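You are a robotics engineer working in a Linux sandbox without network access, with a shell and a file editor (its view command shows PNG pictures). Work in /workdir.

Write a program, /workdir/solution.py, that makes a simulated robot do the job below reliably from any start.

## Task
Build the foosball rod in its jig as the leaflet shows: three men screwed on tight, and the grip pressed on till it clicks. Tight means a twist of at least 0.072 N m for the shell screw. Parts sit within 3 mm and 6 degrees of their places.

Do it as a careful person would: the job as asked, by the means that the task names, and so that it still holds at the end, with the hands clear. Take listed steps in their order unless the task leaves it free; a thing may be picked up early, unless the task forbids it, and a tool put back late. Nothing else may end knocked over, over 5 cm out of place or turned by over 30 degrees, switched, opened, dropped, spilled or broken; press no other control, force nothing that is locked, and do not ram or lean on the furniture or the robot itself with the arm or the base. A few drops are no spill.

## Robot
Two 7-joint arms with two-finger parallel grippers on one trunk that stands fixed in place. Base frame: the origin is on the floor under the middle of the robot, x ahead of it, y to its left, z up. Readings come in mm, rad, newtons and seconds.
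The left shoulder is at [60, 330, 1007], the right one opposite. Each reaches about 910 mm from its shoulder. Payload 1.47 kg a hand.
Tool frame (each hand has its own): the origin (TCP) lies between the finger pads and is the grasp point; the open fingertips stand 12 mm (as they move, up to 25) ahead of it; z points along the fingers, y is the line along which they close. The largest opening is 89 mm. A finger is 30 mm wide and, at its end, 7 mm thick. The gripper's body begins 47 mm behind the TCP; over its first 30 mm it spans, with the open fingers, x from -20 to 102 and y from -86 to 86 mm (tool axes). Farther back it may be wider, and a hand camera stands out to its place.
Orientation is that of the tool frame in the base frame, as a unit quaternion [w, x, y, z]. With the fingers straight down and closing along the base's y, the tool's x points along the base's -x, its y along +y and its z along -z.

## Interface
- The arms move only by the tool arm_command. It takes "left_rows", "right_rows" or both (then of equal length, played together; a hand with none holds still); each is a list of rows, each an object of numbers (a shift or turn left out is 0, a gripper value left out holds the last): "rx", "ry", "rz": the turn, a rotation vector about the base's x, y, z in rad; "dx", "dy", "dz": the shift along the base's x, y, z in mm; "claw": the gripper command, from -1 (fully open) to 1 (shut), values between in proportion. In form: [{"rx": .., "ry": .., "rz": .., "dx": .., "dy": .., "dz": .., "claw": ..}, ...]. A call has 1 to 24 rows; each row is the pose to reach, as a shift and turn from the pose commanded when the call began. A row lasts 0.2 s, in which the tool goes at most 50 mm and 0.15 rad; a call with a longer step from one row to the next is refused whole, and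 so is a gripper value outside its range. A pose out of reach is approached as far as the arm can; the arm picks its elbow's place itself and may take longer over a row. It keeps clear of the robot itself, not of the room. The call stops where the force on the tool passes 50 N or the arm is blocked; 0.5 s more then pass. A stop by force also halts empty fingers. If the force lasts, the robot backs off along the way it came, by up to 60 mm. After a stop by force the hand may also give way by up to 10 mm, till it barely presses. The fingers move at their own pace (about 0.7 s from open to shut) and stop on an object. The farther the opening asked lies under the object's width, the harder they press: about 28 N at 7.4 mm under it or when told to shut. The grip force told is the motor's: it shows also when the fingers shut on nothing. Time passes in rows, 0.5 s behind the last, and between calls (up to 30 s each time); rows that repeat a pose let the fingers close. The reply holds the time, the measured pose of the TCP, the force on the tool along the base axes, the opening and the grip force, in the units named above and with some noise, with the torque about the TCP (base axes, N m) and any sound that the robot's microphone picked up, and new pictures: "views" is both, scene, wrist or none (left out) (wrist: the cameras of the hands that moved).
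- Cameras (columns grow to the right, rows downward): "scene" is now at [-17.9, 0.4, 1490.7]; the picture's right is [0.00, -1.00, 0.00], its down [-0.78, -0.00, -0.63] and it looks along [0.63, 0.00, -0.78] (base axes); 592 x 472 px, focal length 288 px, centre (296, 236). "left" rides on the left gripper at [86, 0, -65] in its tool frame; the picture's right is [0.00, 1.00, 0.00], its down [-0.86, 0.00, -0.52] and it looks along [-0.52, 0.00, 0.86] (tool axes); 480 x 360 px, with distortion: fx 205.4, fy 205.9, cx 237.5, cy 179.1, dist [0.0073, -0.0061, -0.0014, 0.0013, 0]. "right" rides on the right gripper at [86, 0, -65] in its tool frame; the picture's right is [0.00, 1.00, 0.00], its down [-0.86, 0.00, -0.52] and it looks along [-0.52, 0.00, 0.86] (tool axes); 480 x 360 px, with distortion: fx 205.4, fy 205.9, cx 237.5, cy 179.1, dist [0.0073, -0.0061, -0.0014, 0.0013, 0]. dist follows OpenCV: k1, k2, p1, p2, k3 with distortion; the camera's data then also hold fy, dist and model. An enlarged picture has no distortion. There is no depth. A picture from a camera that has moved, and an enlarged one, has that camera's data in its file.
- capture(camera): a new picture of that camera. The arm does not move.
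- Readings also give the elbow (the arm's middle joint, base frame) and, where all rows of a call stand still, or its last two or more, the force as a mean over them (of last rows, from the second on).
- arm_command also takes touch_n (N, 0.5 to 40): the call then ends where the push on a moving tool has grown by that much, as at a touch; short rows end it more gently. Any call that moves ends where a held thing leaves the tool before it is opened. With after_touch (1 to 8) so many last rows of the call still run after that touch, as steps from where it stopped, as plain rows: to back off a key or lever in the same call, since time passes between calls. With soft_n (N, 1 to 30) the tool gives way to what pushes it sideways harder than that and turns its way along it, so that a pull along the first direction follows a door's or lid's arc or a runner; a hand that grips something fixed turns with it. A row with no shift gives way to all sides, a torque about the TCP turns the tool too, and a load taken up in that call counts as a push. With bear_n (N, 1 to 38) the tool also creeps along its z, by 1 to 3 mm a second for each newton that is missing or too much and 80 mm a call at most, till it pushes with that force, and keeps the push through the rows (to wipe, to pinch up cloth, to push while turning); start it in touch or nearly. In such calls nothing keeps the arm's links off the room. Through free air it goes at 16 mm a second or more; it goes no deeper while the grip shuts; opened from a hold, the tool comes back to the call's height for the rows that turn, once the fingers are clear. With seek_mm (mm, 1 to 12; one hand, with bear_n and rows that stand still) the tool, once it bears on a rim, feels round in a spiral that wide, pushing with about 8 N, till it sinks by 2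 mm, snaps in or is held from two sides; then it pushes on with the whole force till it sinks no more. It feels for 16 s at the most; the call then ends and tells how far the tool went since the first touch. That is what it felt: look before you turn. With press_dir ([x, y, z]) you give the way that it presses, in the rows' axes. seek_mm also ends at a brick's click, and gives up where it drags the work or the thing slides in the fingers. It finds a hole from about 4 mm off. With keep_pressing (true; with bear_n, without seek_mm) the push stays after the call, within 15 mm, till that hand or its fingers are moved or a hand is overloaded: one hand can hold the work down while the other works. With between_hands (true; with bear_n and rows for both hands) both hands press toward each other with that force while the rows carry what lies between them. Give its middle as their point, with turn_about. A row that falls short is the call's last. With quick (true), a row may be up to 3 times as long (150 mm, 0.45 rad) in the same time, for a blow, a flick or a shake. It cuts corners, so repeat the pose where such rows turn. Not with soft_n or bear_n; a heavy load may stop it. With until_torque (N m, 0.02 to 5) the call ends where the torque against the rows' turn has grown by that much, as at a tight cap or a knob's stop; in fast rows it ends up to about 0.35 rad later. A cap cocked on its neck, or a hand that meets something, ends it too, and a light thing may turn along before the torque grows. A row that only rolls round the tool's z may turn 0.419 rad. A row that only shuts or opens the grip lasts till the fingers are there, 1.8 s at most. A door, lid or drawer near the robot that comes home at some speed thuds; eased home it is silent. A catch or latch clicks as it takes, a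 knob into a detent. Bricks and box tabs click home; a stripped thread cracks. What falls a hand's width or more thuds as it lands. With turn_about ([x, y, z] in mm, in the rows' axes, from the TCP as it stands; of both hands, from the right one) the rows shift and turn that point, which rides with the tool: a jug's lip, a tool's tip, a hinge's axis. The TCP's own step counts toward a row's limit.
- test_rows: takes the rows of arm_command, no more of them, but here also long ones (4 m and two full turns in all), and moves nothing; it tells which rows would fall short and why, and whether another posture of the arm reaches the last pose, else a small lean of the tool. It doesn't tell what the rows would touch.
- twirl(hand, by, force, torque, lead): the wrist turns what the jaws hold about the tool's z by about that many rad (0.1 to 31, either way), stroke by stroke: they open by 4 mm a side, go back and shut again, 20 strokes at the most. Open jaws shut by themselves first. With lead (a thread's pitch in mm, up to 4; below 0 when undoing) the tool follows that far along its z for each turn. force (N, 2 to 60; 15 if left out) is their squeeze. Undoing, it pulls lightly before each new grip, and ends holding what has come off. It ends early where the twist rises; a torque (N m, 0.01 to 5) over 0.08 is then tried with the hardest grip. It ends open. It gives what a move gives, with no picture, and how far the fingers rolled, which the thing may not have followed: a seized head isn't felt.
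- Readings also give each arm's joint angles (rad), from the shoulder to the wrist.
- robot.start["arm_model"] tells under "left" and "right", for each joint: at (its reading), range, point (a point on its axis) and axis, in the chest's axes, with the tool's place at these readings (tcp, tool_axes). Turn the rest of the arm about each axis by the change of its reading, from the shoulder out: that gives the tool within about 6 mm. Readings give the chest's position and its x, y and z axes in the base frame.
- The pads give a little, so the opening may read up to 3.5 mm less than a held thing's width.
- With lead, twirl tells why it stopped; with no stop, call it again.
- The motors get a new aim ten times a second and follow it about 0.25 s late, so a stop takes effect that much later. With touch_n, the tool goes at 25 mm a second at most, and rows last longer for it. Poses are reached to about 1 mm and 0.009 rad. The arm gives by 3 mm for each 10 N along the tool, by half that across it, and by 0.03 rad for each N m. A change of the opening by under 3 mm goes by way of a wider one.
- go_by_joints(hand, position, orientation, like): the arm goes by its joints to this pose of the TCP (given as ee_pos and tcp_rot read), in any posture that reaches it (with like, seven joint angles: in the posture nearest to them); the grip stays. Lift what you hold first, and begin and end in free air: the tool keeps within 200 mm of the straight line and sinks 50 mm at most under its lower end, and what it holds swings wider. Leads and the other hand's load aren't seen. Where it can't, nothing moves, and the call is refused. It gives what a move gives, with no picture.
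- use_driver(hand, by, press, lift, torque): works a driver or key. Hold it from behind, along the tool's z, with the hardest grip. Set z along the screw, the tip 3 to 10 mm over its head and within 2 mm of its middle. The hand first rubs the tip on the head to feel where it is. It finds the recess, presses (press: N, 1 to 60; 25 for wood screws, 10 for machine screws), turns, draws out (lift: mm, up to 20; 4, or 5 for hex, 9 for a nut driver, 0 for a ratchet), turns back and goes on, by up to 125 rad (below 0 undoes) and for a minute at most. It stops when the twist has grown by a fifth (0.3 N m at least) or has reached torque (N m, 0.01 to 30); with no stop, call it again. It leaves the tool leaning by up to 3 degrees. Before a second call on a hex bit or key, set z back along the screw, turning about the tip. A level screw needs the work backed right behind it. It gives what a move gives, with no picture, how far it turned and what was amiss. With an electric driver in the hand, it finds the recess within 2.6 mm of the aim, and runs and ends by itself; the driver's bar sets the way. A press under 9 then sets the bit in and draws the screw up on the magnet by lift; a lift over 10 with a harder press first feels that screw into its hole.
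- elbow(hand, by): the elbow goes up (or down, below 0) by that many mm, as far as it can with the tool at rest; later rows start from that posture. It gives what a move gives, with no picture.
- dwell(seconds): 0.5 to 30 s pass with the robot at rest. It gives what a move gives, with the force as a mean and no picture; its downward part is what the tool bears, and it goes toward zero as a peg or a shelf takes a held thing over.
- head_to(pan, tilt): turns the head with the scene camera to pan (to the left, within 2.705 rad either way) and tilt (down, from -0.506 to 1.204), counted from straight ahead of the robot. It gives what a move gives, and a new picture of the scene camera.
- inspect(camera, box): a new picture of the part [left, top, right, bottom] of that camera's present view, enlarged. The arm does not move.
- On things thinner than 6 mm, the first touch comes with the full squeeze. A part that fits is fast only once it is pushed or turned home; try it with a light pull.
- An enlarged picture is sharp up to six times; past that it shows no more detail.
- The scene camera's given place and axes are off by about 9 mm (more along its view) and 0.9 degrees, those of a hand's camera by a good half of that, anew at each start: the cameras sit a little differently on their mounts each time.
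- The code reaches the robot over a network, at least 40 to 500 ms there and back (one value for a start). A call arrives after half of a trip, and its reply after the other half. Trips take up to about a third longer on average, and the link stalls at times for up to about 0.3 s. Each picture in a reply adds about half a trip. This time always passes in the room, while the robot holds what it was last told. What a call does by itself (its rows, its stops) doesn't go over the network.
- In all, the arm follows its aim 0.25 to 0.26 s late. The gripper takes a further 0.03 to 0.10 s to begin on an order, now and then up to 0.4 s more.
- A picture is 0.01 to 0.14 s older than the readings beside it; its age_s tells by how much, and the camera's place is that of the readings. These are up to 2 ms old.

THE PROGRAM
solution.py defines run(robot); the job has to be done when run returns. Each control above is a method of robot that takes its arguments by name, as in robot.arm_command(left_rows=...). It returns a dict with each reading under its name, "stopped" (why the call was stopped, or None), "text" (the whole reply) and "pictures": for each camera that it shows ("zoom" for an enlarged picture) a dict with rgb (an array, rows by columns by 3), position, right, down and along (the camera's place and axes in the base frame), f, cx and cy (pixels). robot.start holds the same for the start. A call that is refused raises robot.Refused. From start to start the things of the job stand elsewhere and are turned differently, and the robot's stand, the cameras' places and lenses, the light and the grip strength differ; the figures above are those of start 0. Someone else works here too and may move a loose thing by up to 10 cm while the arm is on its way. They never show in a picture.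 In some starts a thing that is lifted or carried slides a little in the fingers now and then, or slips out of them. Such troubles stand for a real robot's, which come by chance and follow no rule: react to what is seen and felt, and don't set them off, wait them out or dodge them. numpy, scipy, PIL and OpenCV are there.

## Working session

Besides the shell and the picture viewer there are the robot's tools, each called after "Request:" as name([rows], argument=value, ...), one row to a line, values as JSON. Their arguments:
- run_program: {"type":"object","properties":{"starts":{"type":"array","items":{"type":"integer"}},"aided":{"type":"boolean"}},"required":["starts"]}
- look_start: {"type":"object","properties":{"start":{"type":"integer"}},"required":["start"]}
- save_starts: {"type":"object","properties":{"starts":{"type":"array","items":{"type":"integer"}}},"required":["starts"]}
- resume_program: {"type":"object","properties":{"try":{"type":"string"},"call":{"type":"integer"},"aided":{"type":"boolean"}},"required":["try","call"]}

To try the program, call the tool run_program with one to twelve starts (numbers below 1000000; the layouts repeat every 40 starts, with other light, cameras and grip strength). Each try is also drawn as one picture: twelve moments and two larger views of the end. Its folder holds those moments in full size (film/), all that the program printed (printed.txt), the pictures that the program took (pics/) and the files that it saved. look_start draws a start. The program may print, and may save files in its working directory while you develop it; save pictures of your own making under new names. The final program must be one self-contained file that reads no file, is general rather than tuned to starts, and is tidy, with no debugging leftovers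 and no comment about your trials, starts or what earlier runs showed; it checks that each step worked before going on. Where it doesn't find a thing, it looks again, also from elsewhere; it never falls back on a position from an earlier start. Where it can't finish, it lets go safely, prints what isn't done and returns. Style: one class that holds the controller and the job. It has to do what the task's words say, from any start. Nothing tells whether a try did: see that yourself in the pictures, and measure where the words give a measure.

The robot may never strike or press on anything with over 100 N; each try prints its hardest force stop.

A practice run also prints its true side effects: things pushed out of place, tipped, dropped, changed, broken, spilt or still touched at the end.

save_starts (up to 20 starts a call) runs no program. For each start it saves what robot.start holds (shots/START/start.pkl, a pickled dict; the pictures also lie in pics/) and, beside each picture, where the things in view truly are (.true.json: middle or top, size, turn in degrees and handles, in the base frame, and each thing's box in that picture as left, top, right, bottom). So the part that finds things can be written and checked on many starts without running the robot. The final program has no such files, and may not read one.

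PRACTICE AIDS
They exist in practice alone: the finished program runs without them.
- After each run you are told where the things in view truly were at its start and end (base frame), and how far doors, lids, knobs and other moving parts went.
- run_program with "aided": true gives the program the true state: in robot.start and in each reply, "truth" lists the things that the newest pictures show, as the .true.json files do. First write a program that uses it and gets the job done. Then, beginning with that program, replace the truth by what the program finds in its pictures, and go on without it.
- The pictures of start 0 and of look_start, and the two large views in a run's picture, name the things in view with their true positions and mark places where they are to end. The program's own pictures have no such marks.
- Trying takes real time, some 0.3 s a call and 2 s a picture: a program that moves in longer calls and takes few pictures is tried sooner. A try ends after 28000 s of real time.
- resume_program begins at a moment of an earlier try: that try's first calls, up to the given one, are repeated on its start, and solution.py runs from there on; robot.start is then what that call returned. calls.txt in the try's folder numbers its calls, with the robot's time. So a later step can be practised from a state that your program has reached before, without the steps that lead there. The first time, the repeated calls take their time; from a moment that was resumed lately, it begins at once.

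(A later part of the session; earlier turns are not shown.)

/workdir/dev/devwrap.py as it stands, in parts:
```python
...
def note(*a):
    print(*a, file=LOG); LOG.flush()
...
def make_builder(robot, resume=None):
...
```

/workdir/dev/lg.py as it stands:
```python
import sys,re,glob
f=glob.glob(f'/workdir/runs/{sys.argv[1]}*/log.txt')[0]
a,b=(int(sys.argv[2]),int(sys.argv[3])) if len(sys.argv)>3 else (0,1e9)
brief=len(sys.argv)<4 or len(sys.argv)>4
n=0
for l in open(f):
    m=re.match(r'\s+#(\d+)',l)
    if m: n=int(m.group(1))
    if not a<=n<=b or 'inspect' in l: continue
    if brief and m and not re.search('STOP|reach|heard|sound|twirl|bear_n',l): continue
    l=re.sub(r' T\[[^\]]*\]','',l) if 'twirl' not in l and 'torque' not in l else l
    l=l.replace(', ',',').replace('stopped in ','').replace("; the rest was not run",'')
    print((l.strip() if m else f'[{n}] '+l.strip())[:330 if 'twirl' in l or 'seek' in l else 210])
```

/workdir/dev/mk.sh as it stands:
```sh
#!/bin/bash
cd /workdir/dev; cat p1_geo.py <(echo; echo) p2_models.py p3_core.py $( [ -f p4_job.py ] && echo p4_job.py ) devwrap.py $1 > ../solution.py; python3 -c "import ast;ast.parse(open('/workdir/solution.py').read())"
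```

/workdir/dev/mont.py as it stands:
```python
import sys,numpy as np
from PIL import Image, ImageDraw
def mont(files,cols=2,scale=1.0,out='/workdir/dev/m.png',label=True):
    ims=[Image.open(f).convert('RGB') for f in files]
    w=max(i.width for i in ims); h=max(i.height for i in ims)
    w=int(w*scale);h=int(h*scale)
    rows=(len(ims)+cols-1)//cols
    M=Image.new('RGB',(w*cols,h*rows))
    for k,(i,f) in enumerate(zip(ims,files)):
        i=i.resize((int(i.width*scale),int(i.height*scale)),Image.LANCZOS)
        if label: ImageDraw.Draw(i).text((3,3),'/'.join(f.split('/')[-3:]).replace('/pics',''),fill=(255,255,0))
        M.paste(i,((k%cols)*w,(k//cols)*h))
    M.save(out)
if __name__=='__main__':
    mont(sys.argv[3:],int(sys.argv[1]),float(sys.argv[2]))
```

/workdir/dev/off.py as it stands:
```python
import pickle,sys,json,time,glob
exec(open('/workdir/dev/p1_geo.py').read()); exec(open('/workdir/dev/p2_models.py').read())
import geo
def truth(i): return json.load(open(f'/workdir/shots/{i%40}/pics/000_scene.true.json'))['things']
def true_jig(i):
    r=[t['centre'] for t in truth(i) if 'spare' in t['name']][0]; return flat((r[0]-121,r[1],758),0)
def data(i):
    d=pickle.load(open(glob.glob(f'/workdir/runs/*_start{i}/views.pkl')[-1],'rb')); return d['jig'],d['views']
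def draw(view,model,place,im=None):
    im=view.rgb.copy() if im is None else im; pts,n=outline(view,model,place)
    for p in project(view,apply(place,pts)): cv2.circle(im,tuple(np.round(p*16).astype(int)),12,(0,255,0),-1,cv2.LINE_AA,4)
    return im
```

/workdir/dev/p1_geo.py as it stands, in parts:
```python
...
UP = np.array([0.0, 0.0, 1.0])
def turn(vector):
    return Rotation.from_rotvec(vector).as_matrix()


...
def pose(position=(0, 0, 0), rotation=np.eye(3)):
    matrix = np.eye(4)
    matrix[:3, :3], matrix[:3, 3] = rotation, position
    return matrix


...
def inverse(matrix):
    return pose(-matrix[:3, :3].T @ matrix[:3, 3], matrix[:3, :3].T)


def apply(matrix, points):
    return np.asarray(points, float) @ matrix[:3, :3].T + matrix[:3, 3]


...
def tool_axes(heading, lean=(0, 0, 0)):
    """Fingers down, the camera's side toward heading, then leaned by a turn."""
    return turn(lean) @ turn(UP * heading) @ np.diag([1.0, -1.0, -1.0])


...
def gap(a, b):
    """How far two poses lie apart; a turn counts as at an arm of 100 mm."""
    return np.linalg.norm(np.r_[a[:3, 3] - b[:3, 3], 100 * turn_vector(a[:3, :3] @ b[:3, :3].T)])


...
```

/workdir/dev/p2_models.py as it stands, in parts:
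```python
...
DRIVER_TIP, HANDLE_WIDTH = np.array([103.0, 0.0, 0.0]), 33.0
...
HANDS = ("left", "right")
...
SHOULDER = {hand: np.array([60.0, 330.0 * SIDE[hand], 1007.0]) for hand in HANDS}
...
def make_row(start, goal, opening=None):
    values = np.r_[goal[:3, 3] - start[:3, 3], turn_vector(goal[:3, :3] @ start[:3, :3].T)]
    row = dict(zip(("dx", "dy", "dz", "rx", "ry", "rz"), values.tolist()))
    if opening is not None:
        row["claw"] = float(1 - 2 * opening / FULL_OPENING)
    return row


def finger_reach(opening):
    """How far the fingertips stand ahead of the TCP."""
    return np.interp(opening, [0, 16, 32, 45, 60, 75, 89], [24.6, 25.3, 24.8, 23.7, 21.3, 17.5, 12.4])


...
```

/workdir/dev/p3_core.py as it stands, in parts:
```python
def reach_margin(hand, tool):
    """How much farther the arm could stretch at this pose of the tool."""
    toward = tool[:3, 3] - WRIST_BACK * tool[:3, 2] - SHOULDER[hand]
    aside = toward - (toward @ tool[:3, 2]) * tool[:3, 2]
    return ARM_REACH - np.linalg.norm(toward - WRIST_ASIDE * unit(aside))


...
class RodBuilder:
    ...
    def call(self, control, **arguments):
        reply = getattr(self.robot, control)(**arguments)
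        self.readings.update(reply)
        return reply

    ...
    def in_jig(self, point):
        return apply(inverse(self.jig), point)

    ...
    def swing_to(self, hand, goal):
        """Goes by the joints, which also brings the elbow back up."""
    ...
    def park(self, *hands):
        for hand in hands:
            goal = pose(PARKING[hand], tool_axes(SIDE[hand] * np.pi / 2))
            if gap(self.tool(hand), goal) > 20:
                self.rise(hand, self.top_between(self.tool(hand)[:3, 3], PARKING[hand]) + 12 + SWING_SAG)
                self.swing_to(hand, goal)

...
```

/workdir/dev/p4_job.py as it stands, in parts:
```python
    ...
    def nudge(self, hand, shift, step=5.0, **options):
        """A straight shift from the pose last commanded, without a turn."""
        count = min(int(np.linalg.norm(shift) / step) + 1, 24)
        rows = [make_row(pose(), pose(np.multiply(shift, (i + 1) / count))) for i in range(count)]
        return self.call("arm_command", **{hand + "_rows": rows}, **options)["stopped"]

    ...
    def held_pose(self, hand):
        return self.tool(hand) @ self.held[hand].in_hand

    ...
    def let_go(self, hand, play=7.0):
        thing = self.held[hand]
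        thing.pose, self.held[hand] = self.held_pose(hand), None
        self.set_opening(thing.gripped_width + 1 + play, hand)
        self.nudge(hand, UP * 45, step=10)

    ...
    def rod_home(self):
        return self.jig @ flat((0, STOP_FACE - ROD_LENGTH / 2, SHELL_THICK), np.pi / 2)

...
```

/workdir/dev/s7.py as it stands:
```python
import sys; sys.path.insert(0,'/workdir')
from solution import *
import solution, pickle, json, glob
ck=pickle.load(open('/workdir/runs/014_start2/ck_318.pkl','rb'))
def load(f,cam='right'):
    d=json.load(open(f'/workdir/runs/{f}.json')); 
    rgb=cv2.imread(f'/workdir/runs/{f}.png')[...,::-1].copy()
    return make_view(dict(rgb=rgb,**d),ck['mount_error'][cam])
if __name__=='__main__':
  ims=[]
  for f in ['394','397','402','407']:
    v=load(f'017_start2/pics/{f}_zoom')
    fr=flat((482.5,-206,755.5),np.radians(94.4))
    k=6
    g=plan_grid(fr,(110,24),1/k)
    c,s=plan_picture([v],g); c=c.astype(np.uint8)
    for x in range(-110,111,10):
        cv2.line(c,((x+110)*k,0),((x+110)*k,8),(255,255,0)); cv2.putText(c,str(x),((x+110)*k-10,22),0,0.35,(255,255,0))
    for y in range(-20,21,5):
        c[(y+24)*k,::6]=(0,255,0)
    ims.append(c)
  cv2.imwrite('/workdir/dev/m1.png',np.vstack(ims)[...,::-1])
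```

```bash
cd /workdir; python3 dev/lg.py 025 336 400; ls runs/025_start2 runs/025_start2/pics; python3 dev/mont.py 3 1 runs/025_start2/fit_*.png runs/025_start2/pics/*right.png
```

```text
#337 t671   rx4 [625.0,59.4,868.3] F[-0.5,0.4,-0.5] w14.7 g0.0
#338 t672   rx1 [621.5,57.2,884.4] F[-1.4,0.2,-0.2] w14.7 g0.0
#339 t675 go_by_joints {'hand': 'right','position': [699.603148958224,-506.920349287475,882.7163393546083],'orientation': [8.702523526547178e-21,0.7900992206437849,-0.6129789731614645,8.849201823737866e-21],'li
#340 t676   rx4 [699.3,-507.3,819.3] F[0.7,0.4,0.7] w44.6 g0.0
[341] FIT grip share 1.00 moved [-0.04 -0.26  0.39] [-0.53  2.02  3.51] in jig [  52.83 -362.73   -2.1 ]
#342 t677   rx2 [700.1,-506.2,787.3] F[-0.8,1.2,0.0] w44.6 g0.2
#343 t679  {'touch_n': 4} rx4 [700.6,-506.3,769.9] F[-0.2,0.3,0.4] w44.6 g0.0
#344 t680   rx2 [699.6,-507.4,770.4] F[-0.9,-0.3,-0.6] w44.6 g0.0
#345 t681   rx2 [699.5,-507.4,769.0] F[-0.2,-0.2,0.8] w44.6 g0.0
#346 t682   rx1 [699.6,-507.4,769.1] F[0.2,-0.9,-0.4] w31.2 g27.9
#347 t683   rx3 [699.5,-506.9,792.4] F[0.2,-0.2,-0.9] w31.2 g27.4
[348] [('ball rod',[643.0,-130.0,771.0],-180.0,90),('rod grip',[696.0,-492.0,779.0],-165.0,90)]
#349 t684   rx1 [700.5,-506.3,820.1] F[-0.1,-0.3,-0.5] w31.2 g27.7
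#350 t686   rx5 [686.3,-638.5,817.7] F[-0.9,0.2,-0.3] w31.2 g28.1
#351 t687   rx3 [688.5,-639.5,794.8] F[-0.2,-0.1,-0.9] w31.2 g28.5
#352 t0 capture {'camera': 'right'}
[353] FIT grip share 0.99 moved [ 0.11 -0.27  0.13] [0.14 5.11 2.3 ] in jig [  45.3  -494.23   23.84]
[354] FIT end share 0.00 moved [0. 0. 0.] [0. 0. 0.] in jig [ 0.   1.4 12.4]
#355 t689   rx1 [686.0,-637.8,818.4] F[-0.8,0.5,-1.7] w31.2 g28.0
#356 t690   rx4 [598.5,-637.2,819.4] F[0.5,-0.4,-0.3] w31.2 g28.1
#357 t692   rx3 [597.3,-639.6,793.2] F[-0.1,-0.8,-0.4] w31.2 g28.2
#358 t0 capture {'camera': 'right'}
[359] FIT grip share 0.98 moved [-0.03 -0.11  0.39] [-0.14 -0.73 -0.41] in jig [ -45.7  -494.29   22.63]
[360] FIT end share 0.00 moved [0. 0. 0.] [0. 0. 0.] in jig [ 0.   1.4 12.4]
#361 t694   rx1 [598.2,-640.5,816.9] F[0.1,0.2,0.2] w31.2 g28.2
#362 t695   rx3 [642.4,-661.0,819.3] F[-0.2,-0.6,-1.2] w31.2 g27.9
#363 t696   rx4 [642.1,-661.5,782.8] F[0.9,0.5,-0.7] w31.2 g28.0
#364 t697   rx2 [642.4,-655.4,783.9] F[-0.2,0.3,0.0] w31.2 g27.8
#365 t698   rx2 [643.4,-653.1,783.1] F[-0.4,-0.2,0.2] w31.2 g28.2
[366] [('ball rod',[643.0,-130.0,771.0],-180.0,90),('rod grip',[643.0,-638.0,770.0],125.0,90)]
[366] CHECKPOINT 366 before
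#367 t700  {'touch_n': 6} rx5 [643.3,-642.6,784.0] F[-0.5,0.7,0.0] w31.2 g28.3
[367] mouth [   0.32 -442.33   13.41]
#368 t702  {'touch_n': 6} rx5 [643.1,-632.8,783.4] F[0.9,0.9,0.0] w31.2 g27.9
[368] mouth [   0.13 -432.53   12.81]
#369 t703  {'touch_n': 6} rx5 [643.8,-623.1,783.2] F[-0.4,-1.0,0.9] w31.2 g27.9
[369] mouth [   0.74 -422.83   12.61]
#370 t705  {'touch_n': 6} rx5 [643.7,-612.5,783.3] F[1.0,1.0,0.0] w31.2 g28.2
[370] mouth [   0.75 -412.23   12.71]
#371 t706  {'touch_n': 6} rx5 [643.4,-602.5,783.9] F[-0.9,0.4,-0.2] w31.2 g27.8
[371] mouth [   0.45 -402.23   13.31]
#372 t708  {'touch_n': 6} rx5 [643.0,-593.4,783.6] F[0.1,-0.5,-0.4] w31.2 g27.8
[372] mouth [   0.06 -393.13   13.01]
#373 t710  {'touch_n': 6} rx5 [642.6,-590.0,784.0] F[-1.4,-1.1,1.3] w31.2 g28.3 STOP:row 5 (right hand): touch; the commanded pose now lies on the row's line,as far along as the tool got heard: snap
[373] mouth [  -0.31 -389.8    13.  ]
[374] [('ball rod',[643.0,-130.0,771.0],180.0,90),('rod grip',[643.0,-575.0,771.0],179.0,90)]
[374] CHECKPOINT 374 touch
#375 t0 capture {'camera': 'right'}
runs/025_start2:
calls.txt
ck_366.pkl
ck_374.pkl
film
film.png
fit_0341.pkl
fit_0341.png
fit_0353.pkl
fit_0353.png
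fit_0354.pkl
fit_0354.png
fit_0359.pkl
fit_0359.png
fit_0360.pkl
fit_0360.png
log.txt
pics
printed.txt
solution.py

runs/025_start2/pics:
388_right.json
388_right.png
393_zoom.json
393_zoom.png
400_zoom.json
400_zoom.png
404_right.json
404_right.png
405_zoom.json
405_zoom.png
406_zoom.json
406_zoom.png
410_right.json
410_right.png
411_zoom.json
411_zoom.png
412_zoom.json
412_zoom.png
418_zoom.json
418_zoom.png
427_zoom.json
427_zoom.png
428_right.json
428_right.png
```

View /workdir/dev/m.png

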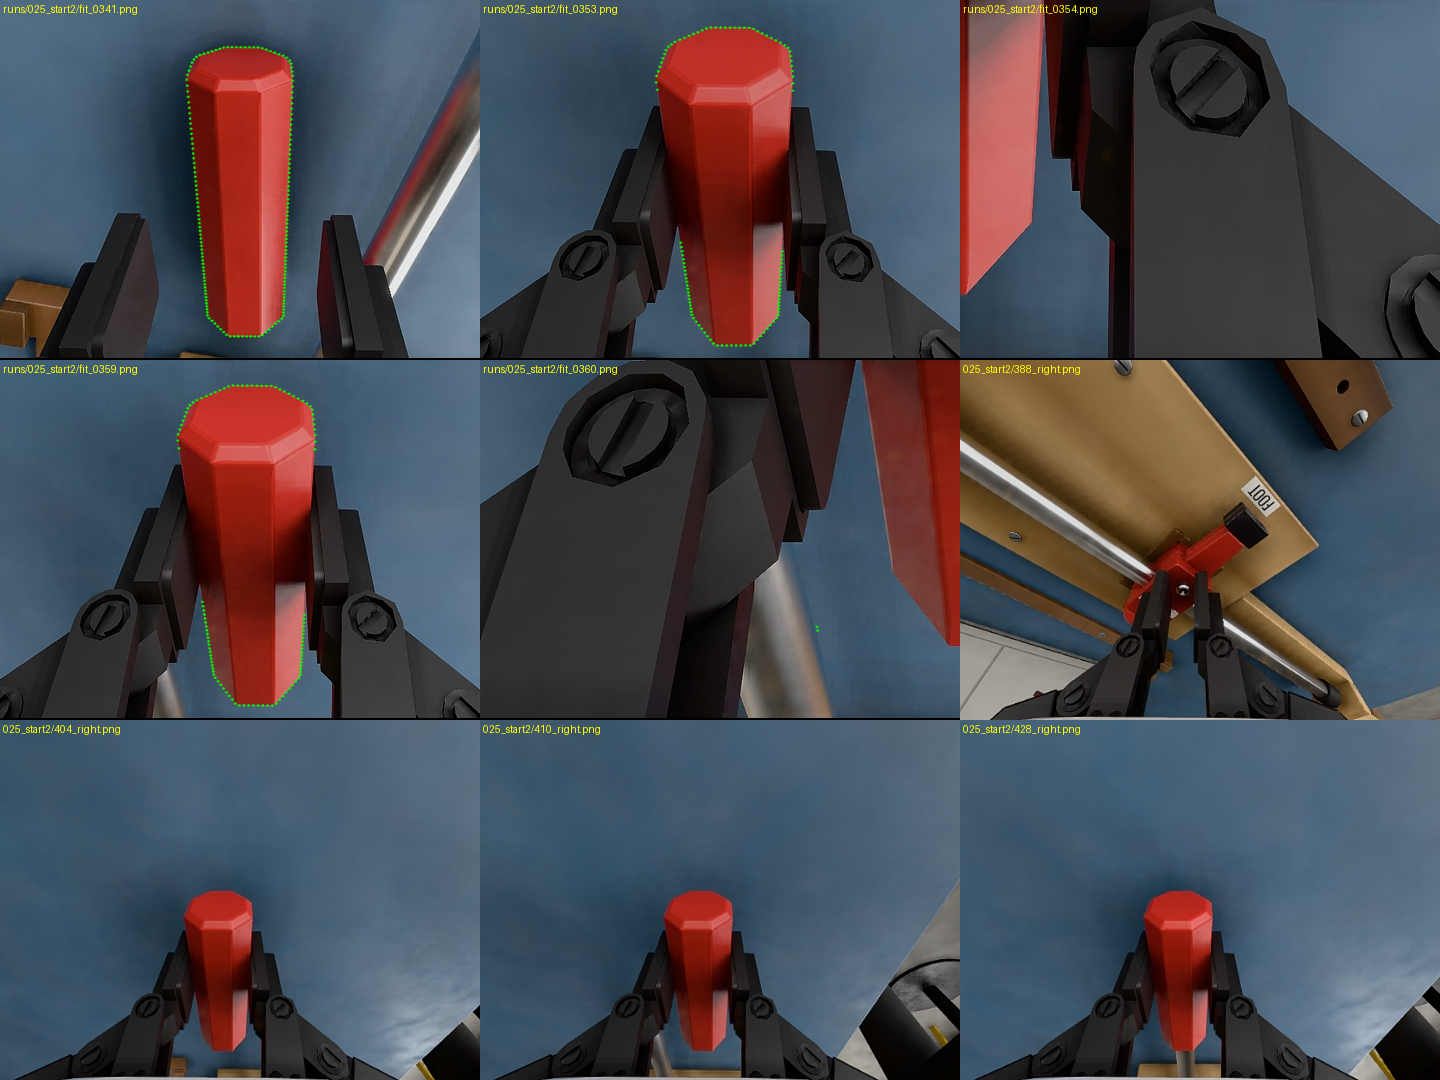

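```bash
cd /workdir; cat > dev/x8.py <<'EOF'
def tr(b):
    o=b.call('inspect',camera='scene',box=[200,150,500,375])
    note([ (t['name'][-8:],t['centre'],t['yaw'],t['tilt']) for t in o['truth'] if 'rod' in t['name']])
def run(robot):
    b = make_builder(robot, ('025', 366))
    try:
        hand='right'
        rod=b.rod_home()
        b.nudge(hand,rod[:3,0]*52,step=5,touch_n=6)
        for i in range(6):
            o=b.call('arm_command',right_rows=[dict(dy=1.0*(k+1)) for k in range(6)],touch_n=12)
            note('mouth',b.in_jig(apply(b.held_pose(hand),(55,0,0))), {k:v for k,v in o.items() if k not in ('text','pictures','truth') and 'left' not in k and 'right' not in k})
            if o['stopped']: break
        note(o['text'])
        tr(b)
        b.call('dwell',seconds=0.5)
        st=b.nudge(hand,rod[:3,0]*5,step=1,touch_n=10)
        note('mouth',b.in_jig(apply(b.held_pose(hand),(55,0,0))));tr(b)
        st=b.nudge(hand,-rod[:3,0]*3,step=1)
        note('mouth',b.in_jig(apply(b.held_pose(hand),(55,0,0))));tr(b)
        st=b.nudge(hand,-rod[:3,0]*8,step=1,touch_n=6)
        note('mouth',b.in_jig(apply(b.held_pose(hand),(55,0,0))));tr(b)
        b.let_go(hand); tr(b)
        b.call('capture',camera='right')
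    except Exception:
        print(traceback.format_exc())
EOF
dev/mk.sh x8.py
```

```text
(no output)
```

Request:
resume_program(try="025_start2", call=366, aided=true)

```text
start 2: the program ran to its end; ended at 722 s after 19 calls; force stops 0; side effects: none; picture: runs/026_start2/film.png
truly, at the start (base frame, mm): foosball man back shell middle [520.0, 176.0, 749.0], turned -88.0 degrees; foosball man front shell middle [498.0, -425.0, 746.0], turned 111.0 degrees; foosball man back shell middle [525.0, 234.0, 749.0], turned -90.0 degrees; foosball man front shell middle [517.0, -523.0, 746.0], turned 95.0 degrees; foosball man back shell middle [520.0, 333.0, 749.0], turned 165.0 degrees; foosball man front shell middle [544.0, -645.0, 746.0], turned -108.0 degrees; spare foosball rod middle [764.0, -130.0, 760.0], turned -180.0 degrees; shell screw middle [452.0, -46.0, 753.0], turned -68.0 degrees; shell screw middle [462.0, -14.0, 753.0], turned 54.0 degrees; shell screw middle [727.0, -141.0, 753.0], turned 114.0 degrees; rod grip middle [696.0, -493.0, 756.0], turned -6.0 degrees; cross screwdriver middle [482.0, -206.0, 755.0], turned 94.0 degrees
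truly, at the end (base frame, mm): foosball man back shell middle [625.0, -320.0, 767.0], turned -90.0 degrees; foosball man front shell middle [625.0, -130.0, 777.0], turned -90.0 degrees; foosball man back shell middle [625.0, -130.0, 767.0], turned -90.0 degrees; foosball man front shell middle [626.0, 60.0, 777.0], turned -90.0 degrees; foosball man back shell middle [625.0, 60.0, 767.0], turned -90.0 degrees; foosball man front shell middle [625.0, -320.0, 777.0], turned -91.0 degrees; spare foosball rod middle [643.0, -141.0, 771.0], turned 180.0 degrees; shell screw middle [462.0, -14.0, 753.0], turned 54.0 degrees; rod grip middle [641.0, -586.0, 771.0], turned 178.0 degrees; cross screwdriver middle [482.0, -206.0, 755.0], turned 94.0 degrees
```

```bash
cd /workdir; cat runs/026_start2/log.txt | cut -c1-400
```

```text
   #367 t701  {'touch_n': 6} rx11 [643.3, -600.8, 783.3] F[-0.5, -0.6, -1.1] T[-0.01, -0.02, 0.0] w31.1 g27.8 q[-0.3, 0.81, -0.18, 1.41, 0.16, 0.93, 1.04]  
   #368 t703  {'touch_n': 12} rx6 [643.0, -595.1, 783.3] F[0.0, 0.3, -0.2] T[-0.01, 0.02, -0.03] w31.1 g27.9 q[-0.3, 0.8, -0.18, 1.43, 0.16, 0.93, 1.05]  
mouth [   0.16 -394.83   12.71] {'stopped': None, 'time': 703.1, 'chest position': [-0.1, 0.0, 1007.2], 'chest axes': [[1.0, 0.0, 0.0], [0.0, 1.0, 0.0], [0.0, 0.0, 1.0]], 'head pan, tilt': [0.0, 0.85]}
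   #369 t705  {'touch_n': 12} rx6 [643.4, -590.8, 783.5] F[-0.7, -2.8, 0.1] T[-0.04, -0.02, 0.0] w31.1 g27.9 q[-0.29, 0.79, -0.18, 1.44, 0.16, 0.92, 1.06]  
mouth [   0.58 -390.58   12.61] {'stopped': None, 'time': 705.0, 'chest position': [-0.1, -0.1, 1007.2], 'chest axes': [[1.0, 0.0, 0.0], [0.0, 1.0, 0.0001], [0.0, -0.0001, 1.0]], 'head pan, tilt': [0.0, 0.85]}
   #370 t707  {'touch_n': 12} rx6 [642.8, -589.7, 784.3] F[-0.3, -8.8, -1.9] T[-0.19, 0.0, 0.21] w31.1 g27.3 q[-0.28, 0.79, -0.18, 1.44, 0.16, 0.93, 1.07]  heard: snap
mouth [  -0.11 -389.5    13.3 ] {'stopped': None, 'time': 706.8, 'chest position': [-0.1, -0.2, 1007.2], 'chest axes': [[1.0, 0.0, 0.0], [0.0, 1.0, 0.0002], [0.0, -0.0002, 1.0]], 'head pan, tilt': [0.0, 0.85], 'heard': 'snap'}
   #371 t709  {'touch_n': 12} rx6 [641.2, -590.0, 785.1] F[2.3, -17.1, -2.2] T[-0.11, 0.01, 0.32] w31.1 g28.1 q[-0.28, 0.78, -0.19, 1.45, 0.16, 0.92, 1.07]  
mouth [  -1.53 -389.85   13.8 ] {'stopped': None, 'time': 708.6, 'chest position': [0.0, -0.4, 1007.2], 'chest axes': [[1.0, 0.0, -0.0001], [0.0, 1.0, 0.0004], [0.0001, -0.0004, 1.0]], 'head pan, tilt': [0.0, 0.85]}
   #372 t710  {'touch_n': 12} rx6 [640.7, -589.5, 785.4] F[2.6, -22.2, -1.4] T[-0.13, -0.06, 0.32] w31.7 g28.3 q[-0.27, 0.78, -0.19, 1.46, 0.16, 0.92, 1.08]  
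mouth [  -1.61 -389.41   13.81] {'stopped': None, 'time': 710.4, 'chest position': [0.0, -0.5, 1007.2], 'chest axes': [[1.0, 0.0, -0.0001], [0.0, 1.0, 0.0005], [0.0001, -0.0005, 1.0]], 'head pan, tilt': [0.0, 0.85]}
   #373 t712  {'touch_n': 12} rx6 [640.0, -589.3, 787.4] F[2.9, -28.3, -2.0] T[-0.3, 0.01, 0.37] w31.7 g27.8 q[-0.26, 0.77, -0.2, 1.48, 0.15, 0.9, 1.09]  
mouth [  -1.98 -389.38   15.01] {'stopped': None, 'time': 712.2, 'chest position': [0.1, -0.6, 1006.9], 'chest axes': [[1.0, 0.0, -0.0001], [0.0, 1.0, 0.0007], [0.0001, -0.0007, 1.0]], 'head pan, tilt': [0.0, 0.85]}
time: 712.2
left_ee_pos: [300.1, 559.3, 1060.1]
left_tcp_rot: [0.001, 0.706, 0.708, -0.001]
left_contact_force: [-0.7, -0.2, 0.3]
left_ft_torque: [0.02, 0.0, 0.03]
left_gripper_width: 0.0
left_grasp_force: 22.3
left_joint angles: [-0.745, -0.499, -0.014, 2.243, -0.005, 1.4, 0.815]
left_elbow: [-8.8, 269.1, 1287.6]
right_ee_pos: [640.0, -589.3, 787.4]
right_tcp_rot: [-0.008, -0.702, 0.713, -0.007]
right_contact_force: [2.9, -28.3, -2.0]
right_ft_torque: [-0.3, 0.01, 0.37]
right_gripper_width: 31.7
right_grasp_force: 27.8
right_joint angles: [-0.262, 0.766, -0.199, 1.477, 0.15, 0.904, 1.087]
right_elbow: [288.5, -402.4, 1181.3]
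right joints allow a turn about the tool's z of: [2.269, -4.712]
chest position: [0.1, -0.6, 1006.9]
chest axes: [[1.0, 0.0, -0.0001], [0.0, 1.0, 0.0007], [0.0001, -0.0007, 1.0]]
head pan, tilt: [0.0, 0.85]
   #374 t0 inspect {'camera': 'scene', 'box': [200, 150, 500, 375]}   
[('ball rod', [642.0, -129.0, 772.0], -179.0, 90), ('rod grip', [640.0, -574.0, 774.0], -126.0, 90)]
   #375 t714 dwell {'seconds': 0.5}   
   #376 t716  {'touch_n': 10} rx6 [640.9, -581.1, 785.7] F[0.9, -2.0, -2.1] T[-0.01, -0.01, 0.02] w31.7 g28.1 q[-0.25, 0.76, -0.2, 1.49, 0.14, 0.89, 1.1] STOP:stopped in row 6 (right hand): touch; the commanded pose now lies on the row's line, as far along as the tool got 
mouth [  -1.35 -381.23   13.01]
   #377 t0 inspect {'camera': 'scene', 'box': [200, 150, 500, 375]}   
[('ball rod', [642.0, -130.0, 771.0], -180.0, 90), ('rod grip', [641.0, -575.0, 772.0], -151.0, 90)]
   #378 t717   rx3 [641.0, -582.5, 785.3] F[1.0, 1.4, -1.0] T[-0.04, -0.04, 0.02] w31.7 g27.6  
mouth [  -1.25 -382.63   12.61]
   #379 t0 inspect {'camera': 'scene', 'box': [200, 150, 500, 375]}   
[('ball rod', [643.0, -131.0, 771.0], -180.0, 90), ('rod grip', [641.0, -576.0, 771.0], -160.0, 90)]
   #380 t719  {'touch_n': 6} rx8 [640.9, -592.1, 786.0] F[0.4, 1.2, -2.2] T[-0.07, 0.01, 0.02] w31.7 g27.8 q[-0.26, 0.78, -0.2, 1.46, 0.15, 0.91, 1.08]  
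mouth [  -1.36 -392.23   13.31]
   #381 t0 inspect {'camera': 'scene', 'box': [200, 150, 500, 375]}   
[('ball rod', [643.0, -140.0, 771.0], -179.0, 90), ('rod grip', [641.0, -585.0, 772.0], -152.0, 90)]
   #382 t720   rx1 [641.2, -592.2, 787.2] F[-0.2, 0.4, 0.0] T[0.0, 0.02, -0.03] w38.9 g0.2  
   #383 t722   rx5 [640.6, -591.8, 830.8] F[-0.7, 0.9, -0.2] T[0.0, 0.03, -0.02] w38.9 g0.1  
   #384 t0 inspect {'camera': 'scene', 'box': [200, 150, 500, 375]}   
[('ball rod', [643.0, -141.0, 771.0], 180.0, 90), ('rod grip', [641.0, -586.0, 771.0], 178.0, 90)]
   #385 t0 capture {'camera': 'right'}   
```

```bash
cd /workdir; grep -h REFUSED runs/0[12]*/log.txt | cut -c1-400; python3 dev/lg.py 021 346 385 | cut -c1-200; cat dev/s4.py; cat dev/s8.py dev/s9.py
```

```text
   REFUSED go_by_joints it found no way there; nothing moved
#346 t682   rx1 [487.3,-266.9,769.3] F[0.1,-1.1,-0.4] w33.7 g27.9
#347 t683   rx3 [487.7,-266.6,793.3] F[-0.3,-0.4,-0.5] w33.7 g28.1
[348] [('nt shell',[626.0,61.0,777.0],-91.0,0),('ck shell',[626.0,60.0,767.0],-91.0,0),('ll screw',[624.0,60.0,775.0],-102.0,0),('ewdriver',[482.0,-205.0,779.0],95.0,1)]
#349 t685   rx7 [486.8,-265.8,981.8] F[-0.3,0.4,-1.7] w33.7 g27.8 q[-0.16,-0.14,0.2,2.15,0.25,1.14,1.43]
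[349] [[  0.07   0.97   0.25 620.56]
[349] [  0.26  -0.26   0.93  48.26]
[349] [  0.96   0.    -0.27 991.83]
[349] [  0.     0.     0.     1.  ]] (np.float64(1.3054944865319837),array([ 1.26,-0.34, 0.  ]))
#350 t689   rx17 [487.9,-266.5,982.9] F[0.4,-0.5,-0.3] w33.7 g27.4 q[-0.01,-0.13,0.15,2.13,0.02,1.14,-0.47]
#351 t693   rx14 [612.1,51.7,991.9] F[-0.2,-0.5,-1.7] w33.7 g28.5 q[1.03,0.31,-0.44,1.93,3.05,0.38,-2.93]
#352 t696   rx11 [622.2,49.0,991.9] F[0.1,-0.2,-0.3] w33.7 g27.8 q[0.61,0.42,-0.28,1.85,1.83,0.99,-2.21]
[352] [0.613,0.415,-0.279,1.848,1.829,0.991,-2.21] [202.9,-247.5,1255.7]
#353 t698   rx6 [625.7,48.7,972.2] F[0.1,-0.5,-0.5] w33.7 g28.2 q[0.48,0.65,-0.28,1.54,1.57,1.38,-2.14]
[354] FIT driver share 0.93 moved [-0.47 -0.06 -0.96] [-0.   -7.56  2.53] in jig [-18.36 191.53 153.59]
#355 t699   rx1 [624.0,46.9,955.9] F[0.4,-0.1,-1.1] w33.7 g27.6
#356 t700   rx2 [625.0,45.8,953.4] F[-0.1,-0.3,-0.3] w33.7 g27.9
#357 t701   rx2 [625.1,47.0,954.3] F[0.0,0.2,-0.7] w33.7 g28.0
#359 t703  {'touch_n': 3} rx11 [624.8,46.1,950.5] F[-0.3,0.7,-0.1] w33.7 g28.1 q[0.48,0.69,-0.3,1.56,1.61,1.39,-2.2] STOP:row 8 (right hand): touch; the commanded pose now lies on the row's line,as fa
[359] tip [-18.29 190.09  29.08]
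[361] CHECKPOINT 361 touch
#362 t706  {'bear_n': 8,'press_dir': [0,0,-1],'turn_about': [-0.2601668093467424,14.292227812019028,-163.2823076331964],'until_torque': 0.1} rx6 [622.8,47.6,950.5] F[-0.7,-1.8,6.9] T[-0.17,-0.11,-0.07
[362] tip [-18.23 190.9   29.03] az 1.5351494780864445
[363] [('nt shell',[626.0,61.0,777.0],-91.0,0),('ck shell',[626.0,60.0,767.0],-91.0,0),('ll screw',[624.0,60.0,775.0],-102.0,0),('ewdriver',[624.0,57.0,888.0],-85.0,86)]
#364 t708  {'bear_n': 8,'press_dir': [0,0,-1],'turn_about': [1.7986918986212004,13.605802771024209,-163.33124100131909],'until_torque': 0.1} rx6 [622.7,48.2,950.5] F[0.6,1.3,6.7] T[0.2,-0.1,0.01] w33.
[364] tip [-17.78 191.58  29.04] az 1.4120598803287587
[365] [('nt shell',[626.0,61.0,777.0],-91.0,0),('ck shell',[626.0,60.0,767.0],-91.0,0),('ll screw',[624.0,60.0,775.0],-102.0,0),('ewdriver',[624.0,57.0,888.0],-97.0,86)]
#366 t710  {'bear_n': 8,'press_dir': [0,0,-1],'turn_about': [2.347485041802088,13.682375916462796,-163.31787823713694],'until_torque': 0.1} rx6 [620.6,47.9,950.1] F[-0.5,-0.4,7.2] T[0.02,-0.08,-0.03] 
[366] tip [-17.59 191.68  28.73] az 1.3001432971122964
[367] [('nt shell',[626.0,61.0,777.0],-91.0,0),('ck shell',[626.0,60.0,767.0],-91.0,0),('ll screw',[624.0,60.0,775.0],-102.0,0),('ewdriver',[624.0,57.0,888.0],-101.0,86)]
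#368 t711  {'bear_n': 8,'press_dir': [0,0,-1],'turn_about': [4.637653591107096,14.084258864326998,-163.23471833538554],'until_torque': 0.1} rx6 [618.7,48.0,949.6] F[1.1,-0.3,5.4] T[0.04,-0.14,0.05] w3
[368] tip [-17.18 191.88  28.32] az 1.1724939747475096
[369] [('nt shell',[626.0,61.0,777.0],-91.0,0),('ck shell',[626.0,60.0,767.0],-91.0,0),('ll screw',[624.0,60.0,775.0],-102.0,0),('ewdriver',[623.0,57.0,887.0],-107.0,86)]
#370 t714  {'bear_n': 8,'press_dir': [0,0,-1],'turn_about': [6.950125104314111,14.187922397150047,-163.14363630772732],'until_torque': 0.1} rx6 [617.2,50.0,949.3] F[-0.6,-0.8,1.2] T[-0.02,-0.02,-0.01]
[370] tip [-17.2 191.6  27.9] az 1.0730468321762003
[371] [('nt shell',[625.0,61.0,777.0],-91.0,0),('ck shell',[625.0,60.0,767.0],-91.0,0),('ll screw',[624.0,60.0,775.0],-103.0,0),('ewdriver',[623.0,58.0,887.0],-112.0,86)]
#372 t715  {'bear_n': 8,'press_dir': [0,0,-1],'turn_about': [8.434038425295398,11.905798763822283,-163.25613740456174],'until_torque': 0.1} rx6 [617.5,49.7,949.3] F[0.3,0.0,0.6] T[-0.01,0.01,0.04] w33
[372] tip [-17.24 191.56  27.91] az 1.0526962380983467
[373] [('nt shell',[625.0,61.0,777.0],-91.0,0),('ck shell',[625.0,60.0,767.0],-91.0,0),('ll screw',[624.0,60.0,775.0],-104.0,0),('ewdriver',[623.0,58.0,887.0],-114.0,86)]
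#374 t716  {'bear_n': 8,'press_dir': [0,0,-1],'turn_about': [8.09200307032745,12.164982609575048,-163.25434185049926],'until_torque': 0.1} rx6 [617.5,49.9,949.3] F[0.1,-0.7,0.2] T[-0.01,-0.04,0.0] w33
[374] tip [-17.12 191.61  27.9 ] az 1.023266685550852
[375] [('nt shell',[625.0,61.0,777.0],-91.0,0),('ck shell',[625.0,60.0,767.0],-91.0,0),('ll screw',[624.0,60.0,775.0],-105.0,0),('ewdriver',[623.0,58.0,887.0],-117.0,86)]
#376 t717  {'bear_n': 8,'press_dir': [0,0,-1],'turn_about': [8.209749107756238,12.020072344287435,-163.25919676712533],'until_torque': 0.1} rx6 [617.2,50.4,949.3] F[-0.1,0.2,0.1] T[-0.02,0.01,0.02] w3
[376] tip [-17.11 191.8   27.89] az 1.002922618408015
[377] [('nt shell',[625.0,61.0,777.0],-91.0,0),('ck shell',[625.0,60.0,767.0],-91.0,0),('ll screw',[624.0,60.0,775.0],-107.0,0),('ewdriver',[623.0,58.0,887.0],-118.0,86)]
#378 t719  {'bear_n': 8,'press_dir': [0,0,-1],'turn_about': [8.520285128378873,11.701490188650858,-163.26643046663696],'until_torque': 0.1} rx6 [616.8,50.7,949.4] F[0.1,1.0,0.3] T[0.0,0.0,0.0] w33.7 g
[378] tip [-16.95 191.48  27.98] az 0.9791730328440283
[379] [('nt shell',[625.0,61.0,777.0],-91.0,0),('ck shell',[625.0,60.0,767.0],-91.0,0),('ll screw',[624.0,60.0,775.0],-108.0,0),('ewdriver',[623.0,58.0,887.0],-118.0,86)]
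#380 t720  {'bear_n': 8,'press_dir': [0,0,-1],'turn_about': [9.08211296984814,11.081537080269001,-163.27939921668838],'until_torque': 0.1} rx6 [616.8,51.0,949.4] F[-0.3,-0.4,1.2] T[-0.08,-0.04,-0.01] 
[380] tip [-16.68 191.53  27.98] az 0.9543815979543202
[381] [('nt shell',[625.0,61.0,777.0],-91.0,0),('ck shell',[625.0,60.0,767.0],-91.0,0),('ll screw',[624.0,60.0,775.0],-110.0,0),('ewdriver',[623.0,58.0,887.0],-119.0,86)]
exec(open('off.py').read())
ims=[]
for i in range(10):
    jig,views=data(i); table=shifted(jig,-UP*18)
    fr=jig@pose((50,0,-18)); sup=lambda p: jig[2,3]-18
    th=find_red_parts(views,fr,(280,640),sup)
    L=find_leaflet(views,table)
    kn=[b for a in th for b in bodies_of(a.kind,a.pose)]+bodies_of('rod',jig@flat(ROD_ON_REST,np.pi/2))+[apply(jig,b) for b in FIXTURE_BODIES]+[apply(L,LEAFLET)]
    t=time.time(); C=find_clutter(views,table,kn); print(len(C),time.time()-t)
    F=jig@flat((50,0,-18),-np.pi/2)@pose((0,0,0),np.diag([1,-1,-1]))
    c,s=plan_picture(views,plan_grid(F,(660,280),3.0)); im=c.astype(np.uint8)
    px=lambda P:np.round(apply(inverse(F),P)[:,:2]/3+(220,93)).astype(int)
    for p in px(C): im[p[1],p[0]]=(0,255,0)
    a,b=px(apply(L,LEAFLET[:2])); cv2.line(im,tuple(a),tuple(b),(255,0,255))
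    ims.append(im)
geo.save(ims,3)
from s7 import *
views=[load(f'017_start2/pics/{f}_zoom') for f in ['394','397','402','407']]
for v in views: v.hidden=[]
HANDLE=lathe([(-102,6),(-100,12),(-96,15.5),(-90,16.6),(-60,16.6),(-42,15.8),(-20,12.6)],24)
COLLAR=lathe([(-20,12.6),(-9,13.8),(-4,12.6),(-1,9.5),(0,5)],24)
BLADE=lathe([(0,3),(88,3),(98,2.5),(102,0.6)],12)
m=make_model([HANDLE,COLLAR,BLADE],channel=colours_of,contrast=6.0)
g=flat((482.5,-206,754),np.radians(93.6))@pose((0,0,0),turn((0,0.03,0)))
p,s=fit_outline(views,m,g,(3,3,3,0.001,0.05,0.03),(4,2,1,0.7))
print(p[:3,3],np.degrees(yaw_of(p)),p[2,0],s, apply(p,[(102,0,0),(-60,0,0)]))
ims=[]
for v in views:
    im=cv2.resize(v.rgb,None,fx=1.5,fy=1.5,interpolation=cv2.INTER_CUBIC); pts,n=outline(v,m,p)
    for q in project(v,apply(p,pts)): cv2.circle(im,tuple(np.round(((q+.5)*1.5-.5)*16).astype(int)),14,(0,255,0),-1,cv2.LINE_AA,4)
    ims.append(im[:530,:715])
cv2.imwrite('/workdir/dev/m1.png',np.vstack([np.hstack(ims[:2]),np.hstack(ims[2:])])[...,::-1])
from s7 import *
V={f:load(f'017_start2/pics/{f}_zoom') for f in ['394','397','402','407']}
def tri(obs):
    r=least_squares(lambda p:np.concatenate([project(V[f],p)-((np.array(q)+.5)/1.5-.5) for f,q in obs.items()]),[480,-110,750]); print(r.x,r.fun); return r.x
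a=tri({'394':(74,277),'397':(307,267),'407':(352,153)})
b=tri({'394':(114,276),'397':(461,264),'407':(368,308)})
c=tri({'394':(626,286),'402':(568,831-530)})
print(np.linalg.norm(a-b))
```

```bash
cd /workdir; cat > dev/x9.py <<'EOF'
def run(robot):
    b = make_builder(robot)
    try:
        b.park(*HANDS)
        hand='right'
        rot=tool_axes(np.pi)@turn((0,-0.2,0)); dp=pose((0,0,0),turn((0,0.07,0)))
        tool=pose(apply(dp,(-58,0,0))-rot[:,2]*(finger_reach(33)-12),rot); in_hand=inverse(tool)@dp
        def work(head,az,h):
            R=turn((0,np.pi/2,0)); t=pose((0,0,0),R)@inverse(in_hand)
            a=np.arctan2(t[1,2],t[0,2]); R=turn(UP*(az-a))@R
            return pose(head+UP*h-R@DRIVER_TIP,R)@inverse(in_hand)
        for head in ([524,-320,788],[574,-130,788],[624,60,788],[674,140,788]):
            head=np.array(head,float); out=np.arctan2(*(head-SHOULDER[hand])[1::-1])
            note('HEAD',head,np.linalg.norm((head-SHOULDER[hand])[:2]))
            g=work(head,out,40)
            v=pose(g[:3,3]-np.array([np.cos(out),np.sin(out),0])*100,tool_axes(out))
            b.swing_to(hand,v); note('vert',b.readings[hand+'_joint angles'])
            margins, margin = (0, 160, 330, 450), reach_margin(hand, g)
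            shoulder, elbow = (np.interp(margin, margins, angles) for angles in ((1.1, 0.43, -0.06, -0.5), (0.7, 1.89, 2.56, 2.9)))
            like=[out,shoulder,0,elbow,0,-0.5,0]
            x, y, z, w = Rotation.from_matrix(g[:3, :3]).as_quat().tolist()
            try:
                b.call("go_by_joints", hand=hand, position=g[:3, 3].tolist(), orientation=[w, x, y, z], like=[float(a) for a in like])
            except robot.Refused:
                continue
            note('work',b.readings[hand+'_joint angles'],gap(b.tool(hand),g))
            az=0
            for to in (0.5,1.05,0.5,0.2,0,-0.2,-0.5,-1.05,-0.5,0):
                s=b.tool(hand)
                b.call('arm_command',right_rows=[make_row(s,work(head,out+a,40)) for a in np.linspace(az,to,8)[1:]]); az=to
                note('  az',to,b.readings[hand+'_joint angles'],round(gap(b.tool(hand),work(head,out+az,40)),1),round(reach_margin(hand,b.tool(hand))))
    except Exception:
        print(traceback.format_exc())
EOF
dev/mk.sh x9.py
```

```text
(no output)
```

Request:
run_program(starts=[0])

```text
start 0: the program ran to its end; ended at 137 s after 50 calls; force stops 0; side effects: none; picture: runs/027_start0/film.png
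truly, at the start (base frame, mm): foosball man back shell middle [520.0, 106.0, 749.0], turned 156.0 degrees; foosball man front shell middle [576.0, -665.0, 746.0], turned -164.0 degrees; foosball man back shell middle [594.0, 386.0, 749.0], turned -67.0 degrees; foosball man front shell middle [548.0, -428.0, 746.0], turned -106.0 degrees; foosball man back shell middle [581.0, 294.0, 749.0], turned -87.0 degrees; foosball man front shell middle [786.0, -638.0, 746.0], turned 83.0 degrees; spare foosball rod middle [814.0, -130.0, 760.0], turned 180.0 degrees; shell screw middle [569.0, 248.0, 753.0], turned -50.0 degrees; shell screw middle [519.0, -72.0, 753.0], turned 107.0 degrees; shell screw middle [771.0, 18.0, 753.0], turned -69.0 degrees; rod grip middle [649.0, -482.0, 756.0], turned -26.0 degrees; cross screwdriver middle [547.0, -252.0, 755.0], turned 92.0 degrees
truly, at the end (base frame, mm): foosball man back shell middle [520.0, 106.0, 749.0], turned 156.0 degrees; foosball man back shell middle [594.0, 386.0, 749.0], turned -67.0 degrees; foosball man front shell middle [548.0, -428.0, 746.0], turned -106.0 degrees; foosball man back shell middle [581.0, 294.0, 749.0], turned -87.0 degrees; foosball man front shell middle [786.0, -638.0, 746.0], turned 83.0 degrees; spare foosball rod middle [814.0, -130.0, 760.0], turned 180.0 degrees; shell screw middle [569.0, 248.0, 753.0], turned -50.0 degrees; shell screw middle [519.0, -72.0, 753.0], turned 107.0 degrees; leaflet middle [1007.0, -106.0, 873.0], turned -85.0 degrees
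```

```bash
cd /workdir; grep -v '^   #' runs/027_start0/log.txt | cut -c1-200; grep STOP runs/027_start0/log.txt | cut -c1-300; cat runs/027_start0/printed.txt
```

```text
HEAD [ 524. -320.  788.] 464.1077461107496
vert [0.017, -0.417, 0.005, 2.375, 0.0, 1.182, -0.002]
work [-0.04, -0.033, 0.066, 2.953, 0.01, -1.079, -0.002] 0.5612030883932237
  az 0.5 [-0.33, 0.162, -0.213, 2.648, -1.169, -1.18, 0.34] 0.9 422
  az 1.05 [-0.342, 0.532, -0.269, 2.032, -1.709, -1.506, 0.578] 1.1 306
  az 0.5 [-0.281, 0.162, -0.262, 2.646, -1.168, -1.182, 0.342] 0.8 422
  az 0.2 [-0.136, 0.014, -0.143, 2.896, -0.543, -1.105, 0.124] 1.1 442
  az 0 [0.009, -0.049, 0.016, 2.958, 0.0, -1.065, -0.002] 1.7 444
  az -0.2 [0.155, 0.01, 0.175, 2.896, 0.557, -1.1, -0.129] 0.8 443
  az -0.5 [0.297, 0.169, 0.286, 2.649, 1.155, -1.196, -0.333] 0.5 422
  az -1.05 [0.372, 0.525, 0.283, 2.032, 1.71, -1.501, -0.59] 1.0 306
  az -0.5 [0.312, 0.175, 0.269, 2.646, 1.155, -1.197, -0.337] 1.3 422
  az 0 [0.021, -0.037, 0.0, 2.957, -0.005, -1.079, 0.009] 1.9 443
HEAD [ 574. -130.  788.] 551.5396631249652
vert [0.258, -0.12, 0.112, 2.1, 0.012, 1.159, -0.009]
work [0.307, 0.169, 0.066, 2.656, 0.005, -0.981, -0.01] 0.7295995188784401
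  az 0.5 [0.028, 0.346, -0.105, 2.351, -1.091, -1.1, 0.422] 1.0 339
  az 1.05 [-0.051, 0.73, -0.11, 1.616, -1.7, -1.421, 0.813] 0.9 231
  az 0.5 [0.005, 0.342, -0.079, 2.347, -1.098, -1.079, 0.433] 1.2 337
  az 0.2 [0.166, 0.197, -0.019, 2.602, -0.494, -0.995, 0.171] 1.0 356
  az 0 [0.335, 0.175, 0.049, 2.658, 0.021, -0.993, -0.017] 1.6 356
  az -0.2 [0.485, 0.204, 0.108, 2.599, 0.485, -1.004, -0.18] 1.7 354
  az -0.5 [0.661, 0.342, 0.161, 2.349, 1.089, -1.103, -0.442] 0.3 338
  az -1.05 [0.75, 0.737, 0.164, 1.611, 1.677, -1.45, -0.81] 1.1 231
  az -0.5 [0.672, 0.342, 0.148, 2.347, 1.091, -1.098, -0.445] 0.9 338
  az 0 [0.346, 0.175, 0.033, 2.658, 0.014, -0.993, -0.014] 0.8 356
HEAD [624.  60. 788.] 685.7083928318218
vert [0.412, 0.346, 0.234, 1.532, -0.08, 1.272, 0.054]
work [0.398, 0.478, 0.253, 2.159, 0.063, -0.782, -0.15] 1.0391843202478739
  az 0.5 [-0.138, 0.707, 0.52, 1.824, -1.227, -0.672, 0.487] 2.4 207
  az 1.05 [-0.604, 1.616, 1.655, 1.62, -0.555, 0.73, -1.119] 1.7 109
  az 0.5 [-0.604, 1.058, 1.241, 2.044, -0.618, -0.262, -0.536] 1.1 205
  az 0.2 [-0.272, 0.695, 0.942, 2.154, -0.12, -0.675, -0.501] 1.5 221
  az 0 [-0.019, 0.618, 0.817, 2.136, 0.262, -0.826, -0.585] 1.4 221
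  az -0.2 [0.201, 0.639, 0.733, 2.033, 0.607, -0.965, -0.703] 1.5 222
  az -0.5 [0.468, 0.78, 0.653, 1.7, 1.0, -1.171, -0.908] 1.5 205
  az -1.05 [1.801, 1.709, -1.731, 1.611, 0.719, 0.78, 1.019] 1.3 110
  az -0.5 [1.778, 1.037, -1.148, 1.965, 1.0, -0.284, 0.141] 1.6 205
  az 0 [1.07, 0.536, -0.59, 2.15, -0.182, -0.801, 0.391] 0.8 222
HEAD [674. 140. 788.] 773.2373503653325
vert [0.522, 0.752, 0.26, 0.906, -0.178, 1.499, 0.077]
work [0.593, 0.684, 0.087, 1.772, 0.033, -0.611, -0.077] 0.38962619401776544
  az 0.5 [-0.347, 1.393, 1.339, 1.539, -1.299, 0.051, -0.084] 0.6 120
  az 1.05 [-0.166, 1.707, 1.871, 1.051, -0.742, 0.965, -1.141] 1.7 26
  az 0.5 [-0.349, 1.398, 1.344, 1.539, -1.302, 0.054, -0.082] 0.9 120
  az 0.2 [-0.361, 1.4, 1.452, 1.546, -2.459, 0.346, 1.126] 1.2 134
  az 0 [-0.358, 1.405, 1.515, 1.662, -2.627, 0.661, 1.323] 1.2 134
  az -0.2 [-0.3, 1.375, 1.524, 1.719, -2.674, 0.955, 1.471] 0.6 134
  az -0.5 [-0.12, 1.342, 1.513, 1.67, -2.656, 1.368, 1.599] 0.8 120
  az -1.05 [0.419, 1.379, 1.433, 1.054, -2.62, 1.838, 1.67] 1.3 25
  az -0.5 [-0.117, 1.339, 1.508, 1.672, -2.658, 1.372, 1.606] 2.2 120
  az 0 [-0.361, 1.401, 1.513, 1.66, -2.625, 0.653, 1.328] 2.5 134
```

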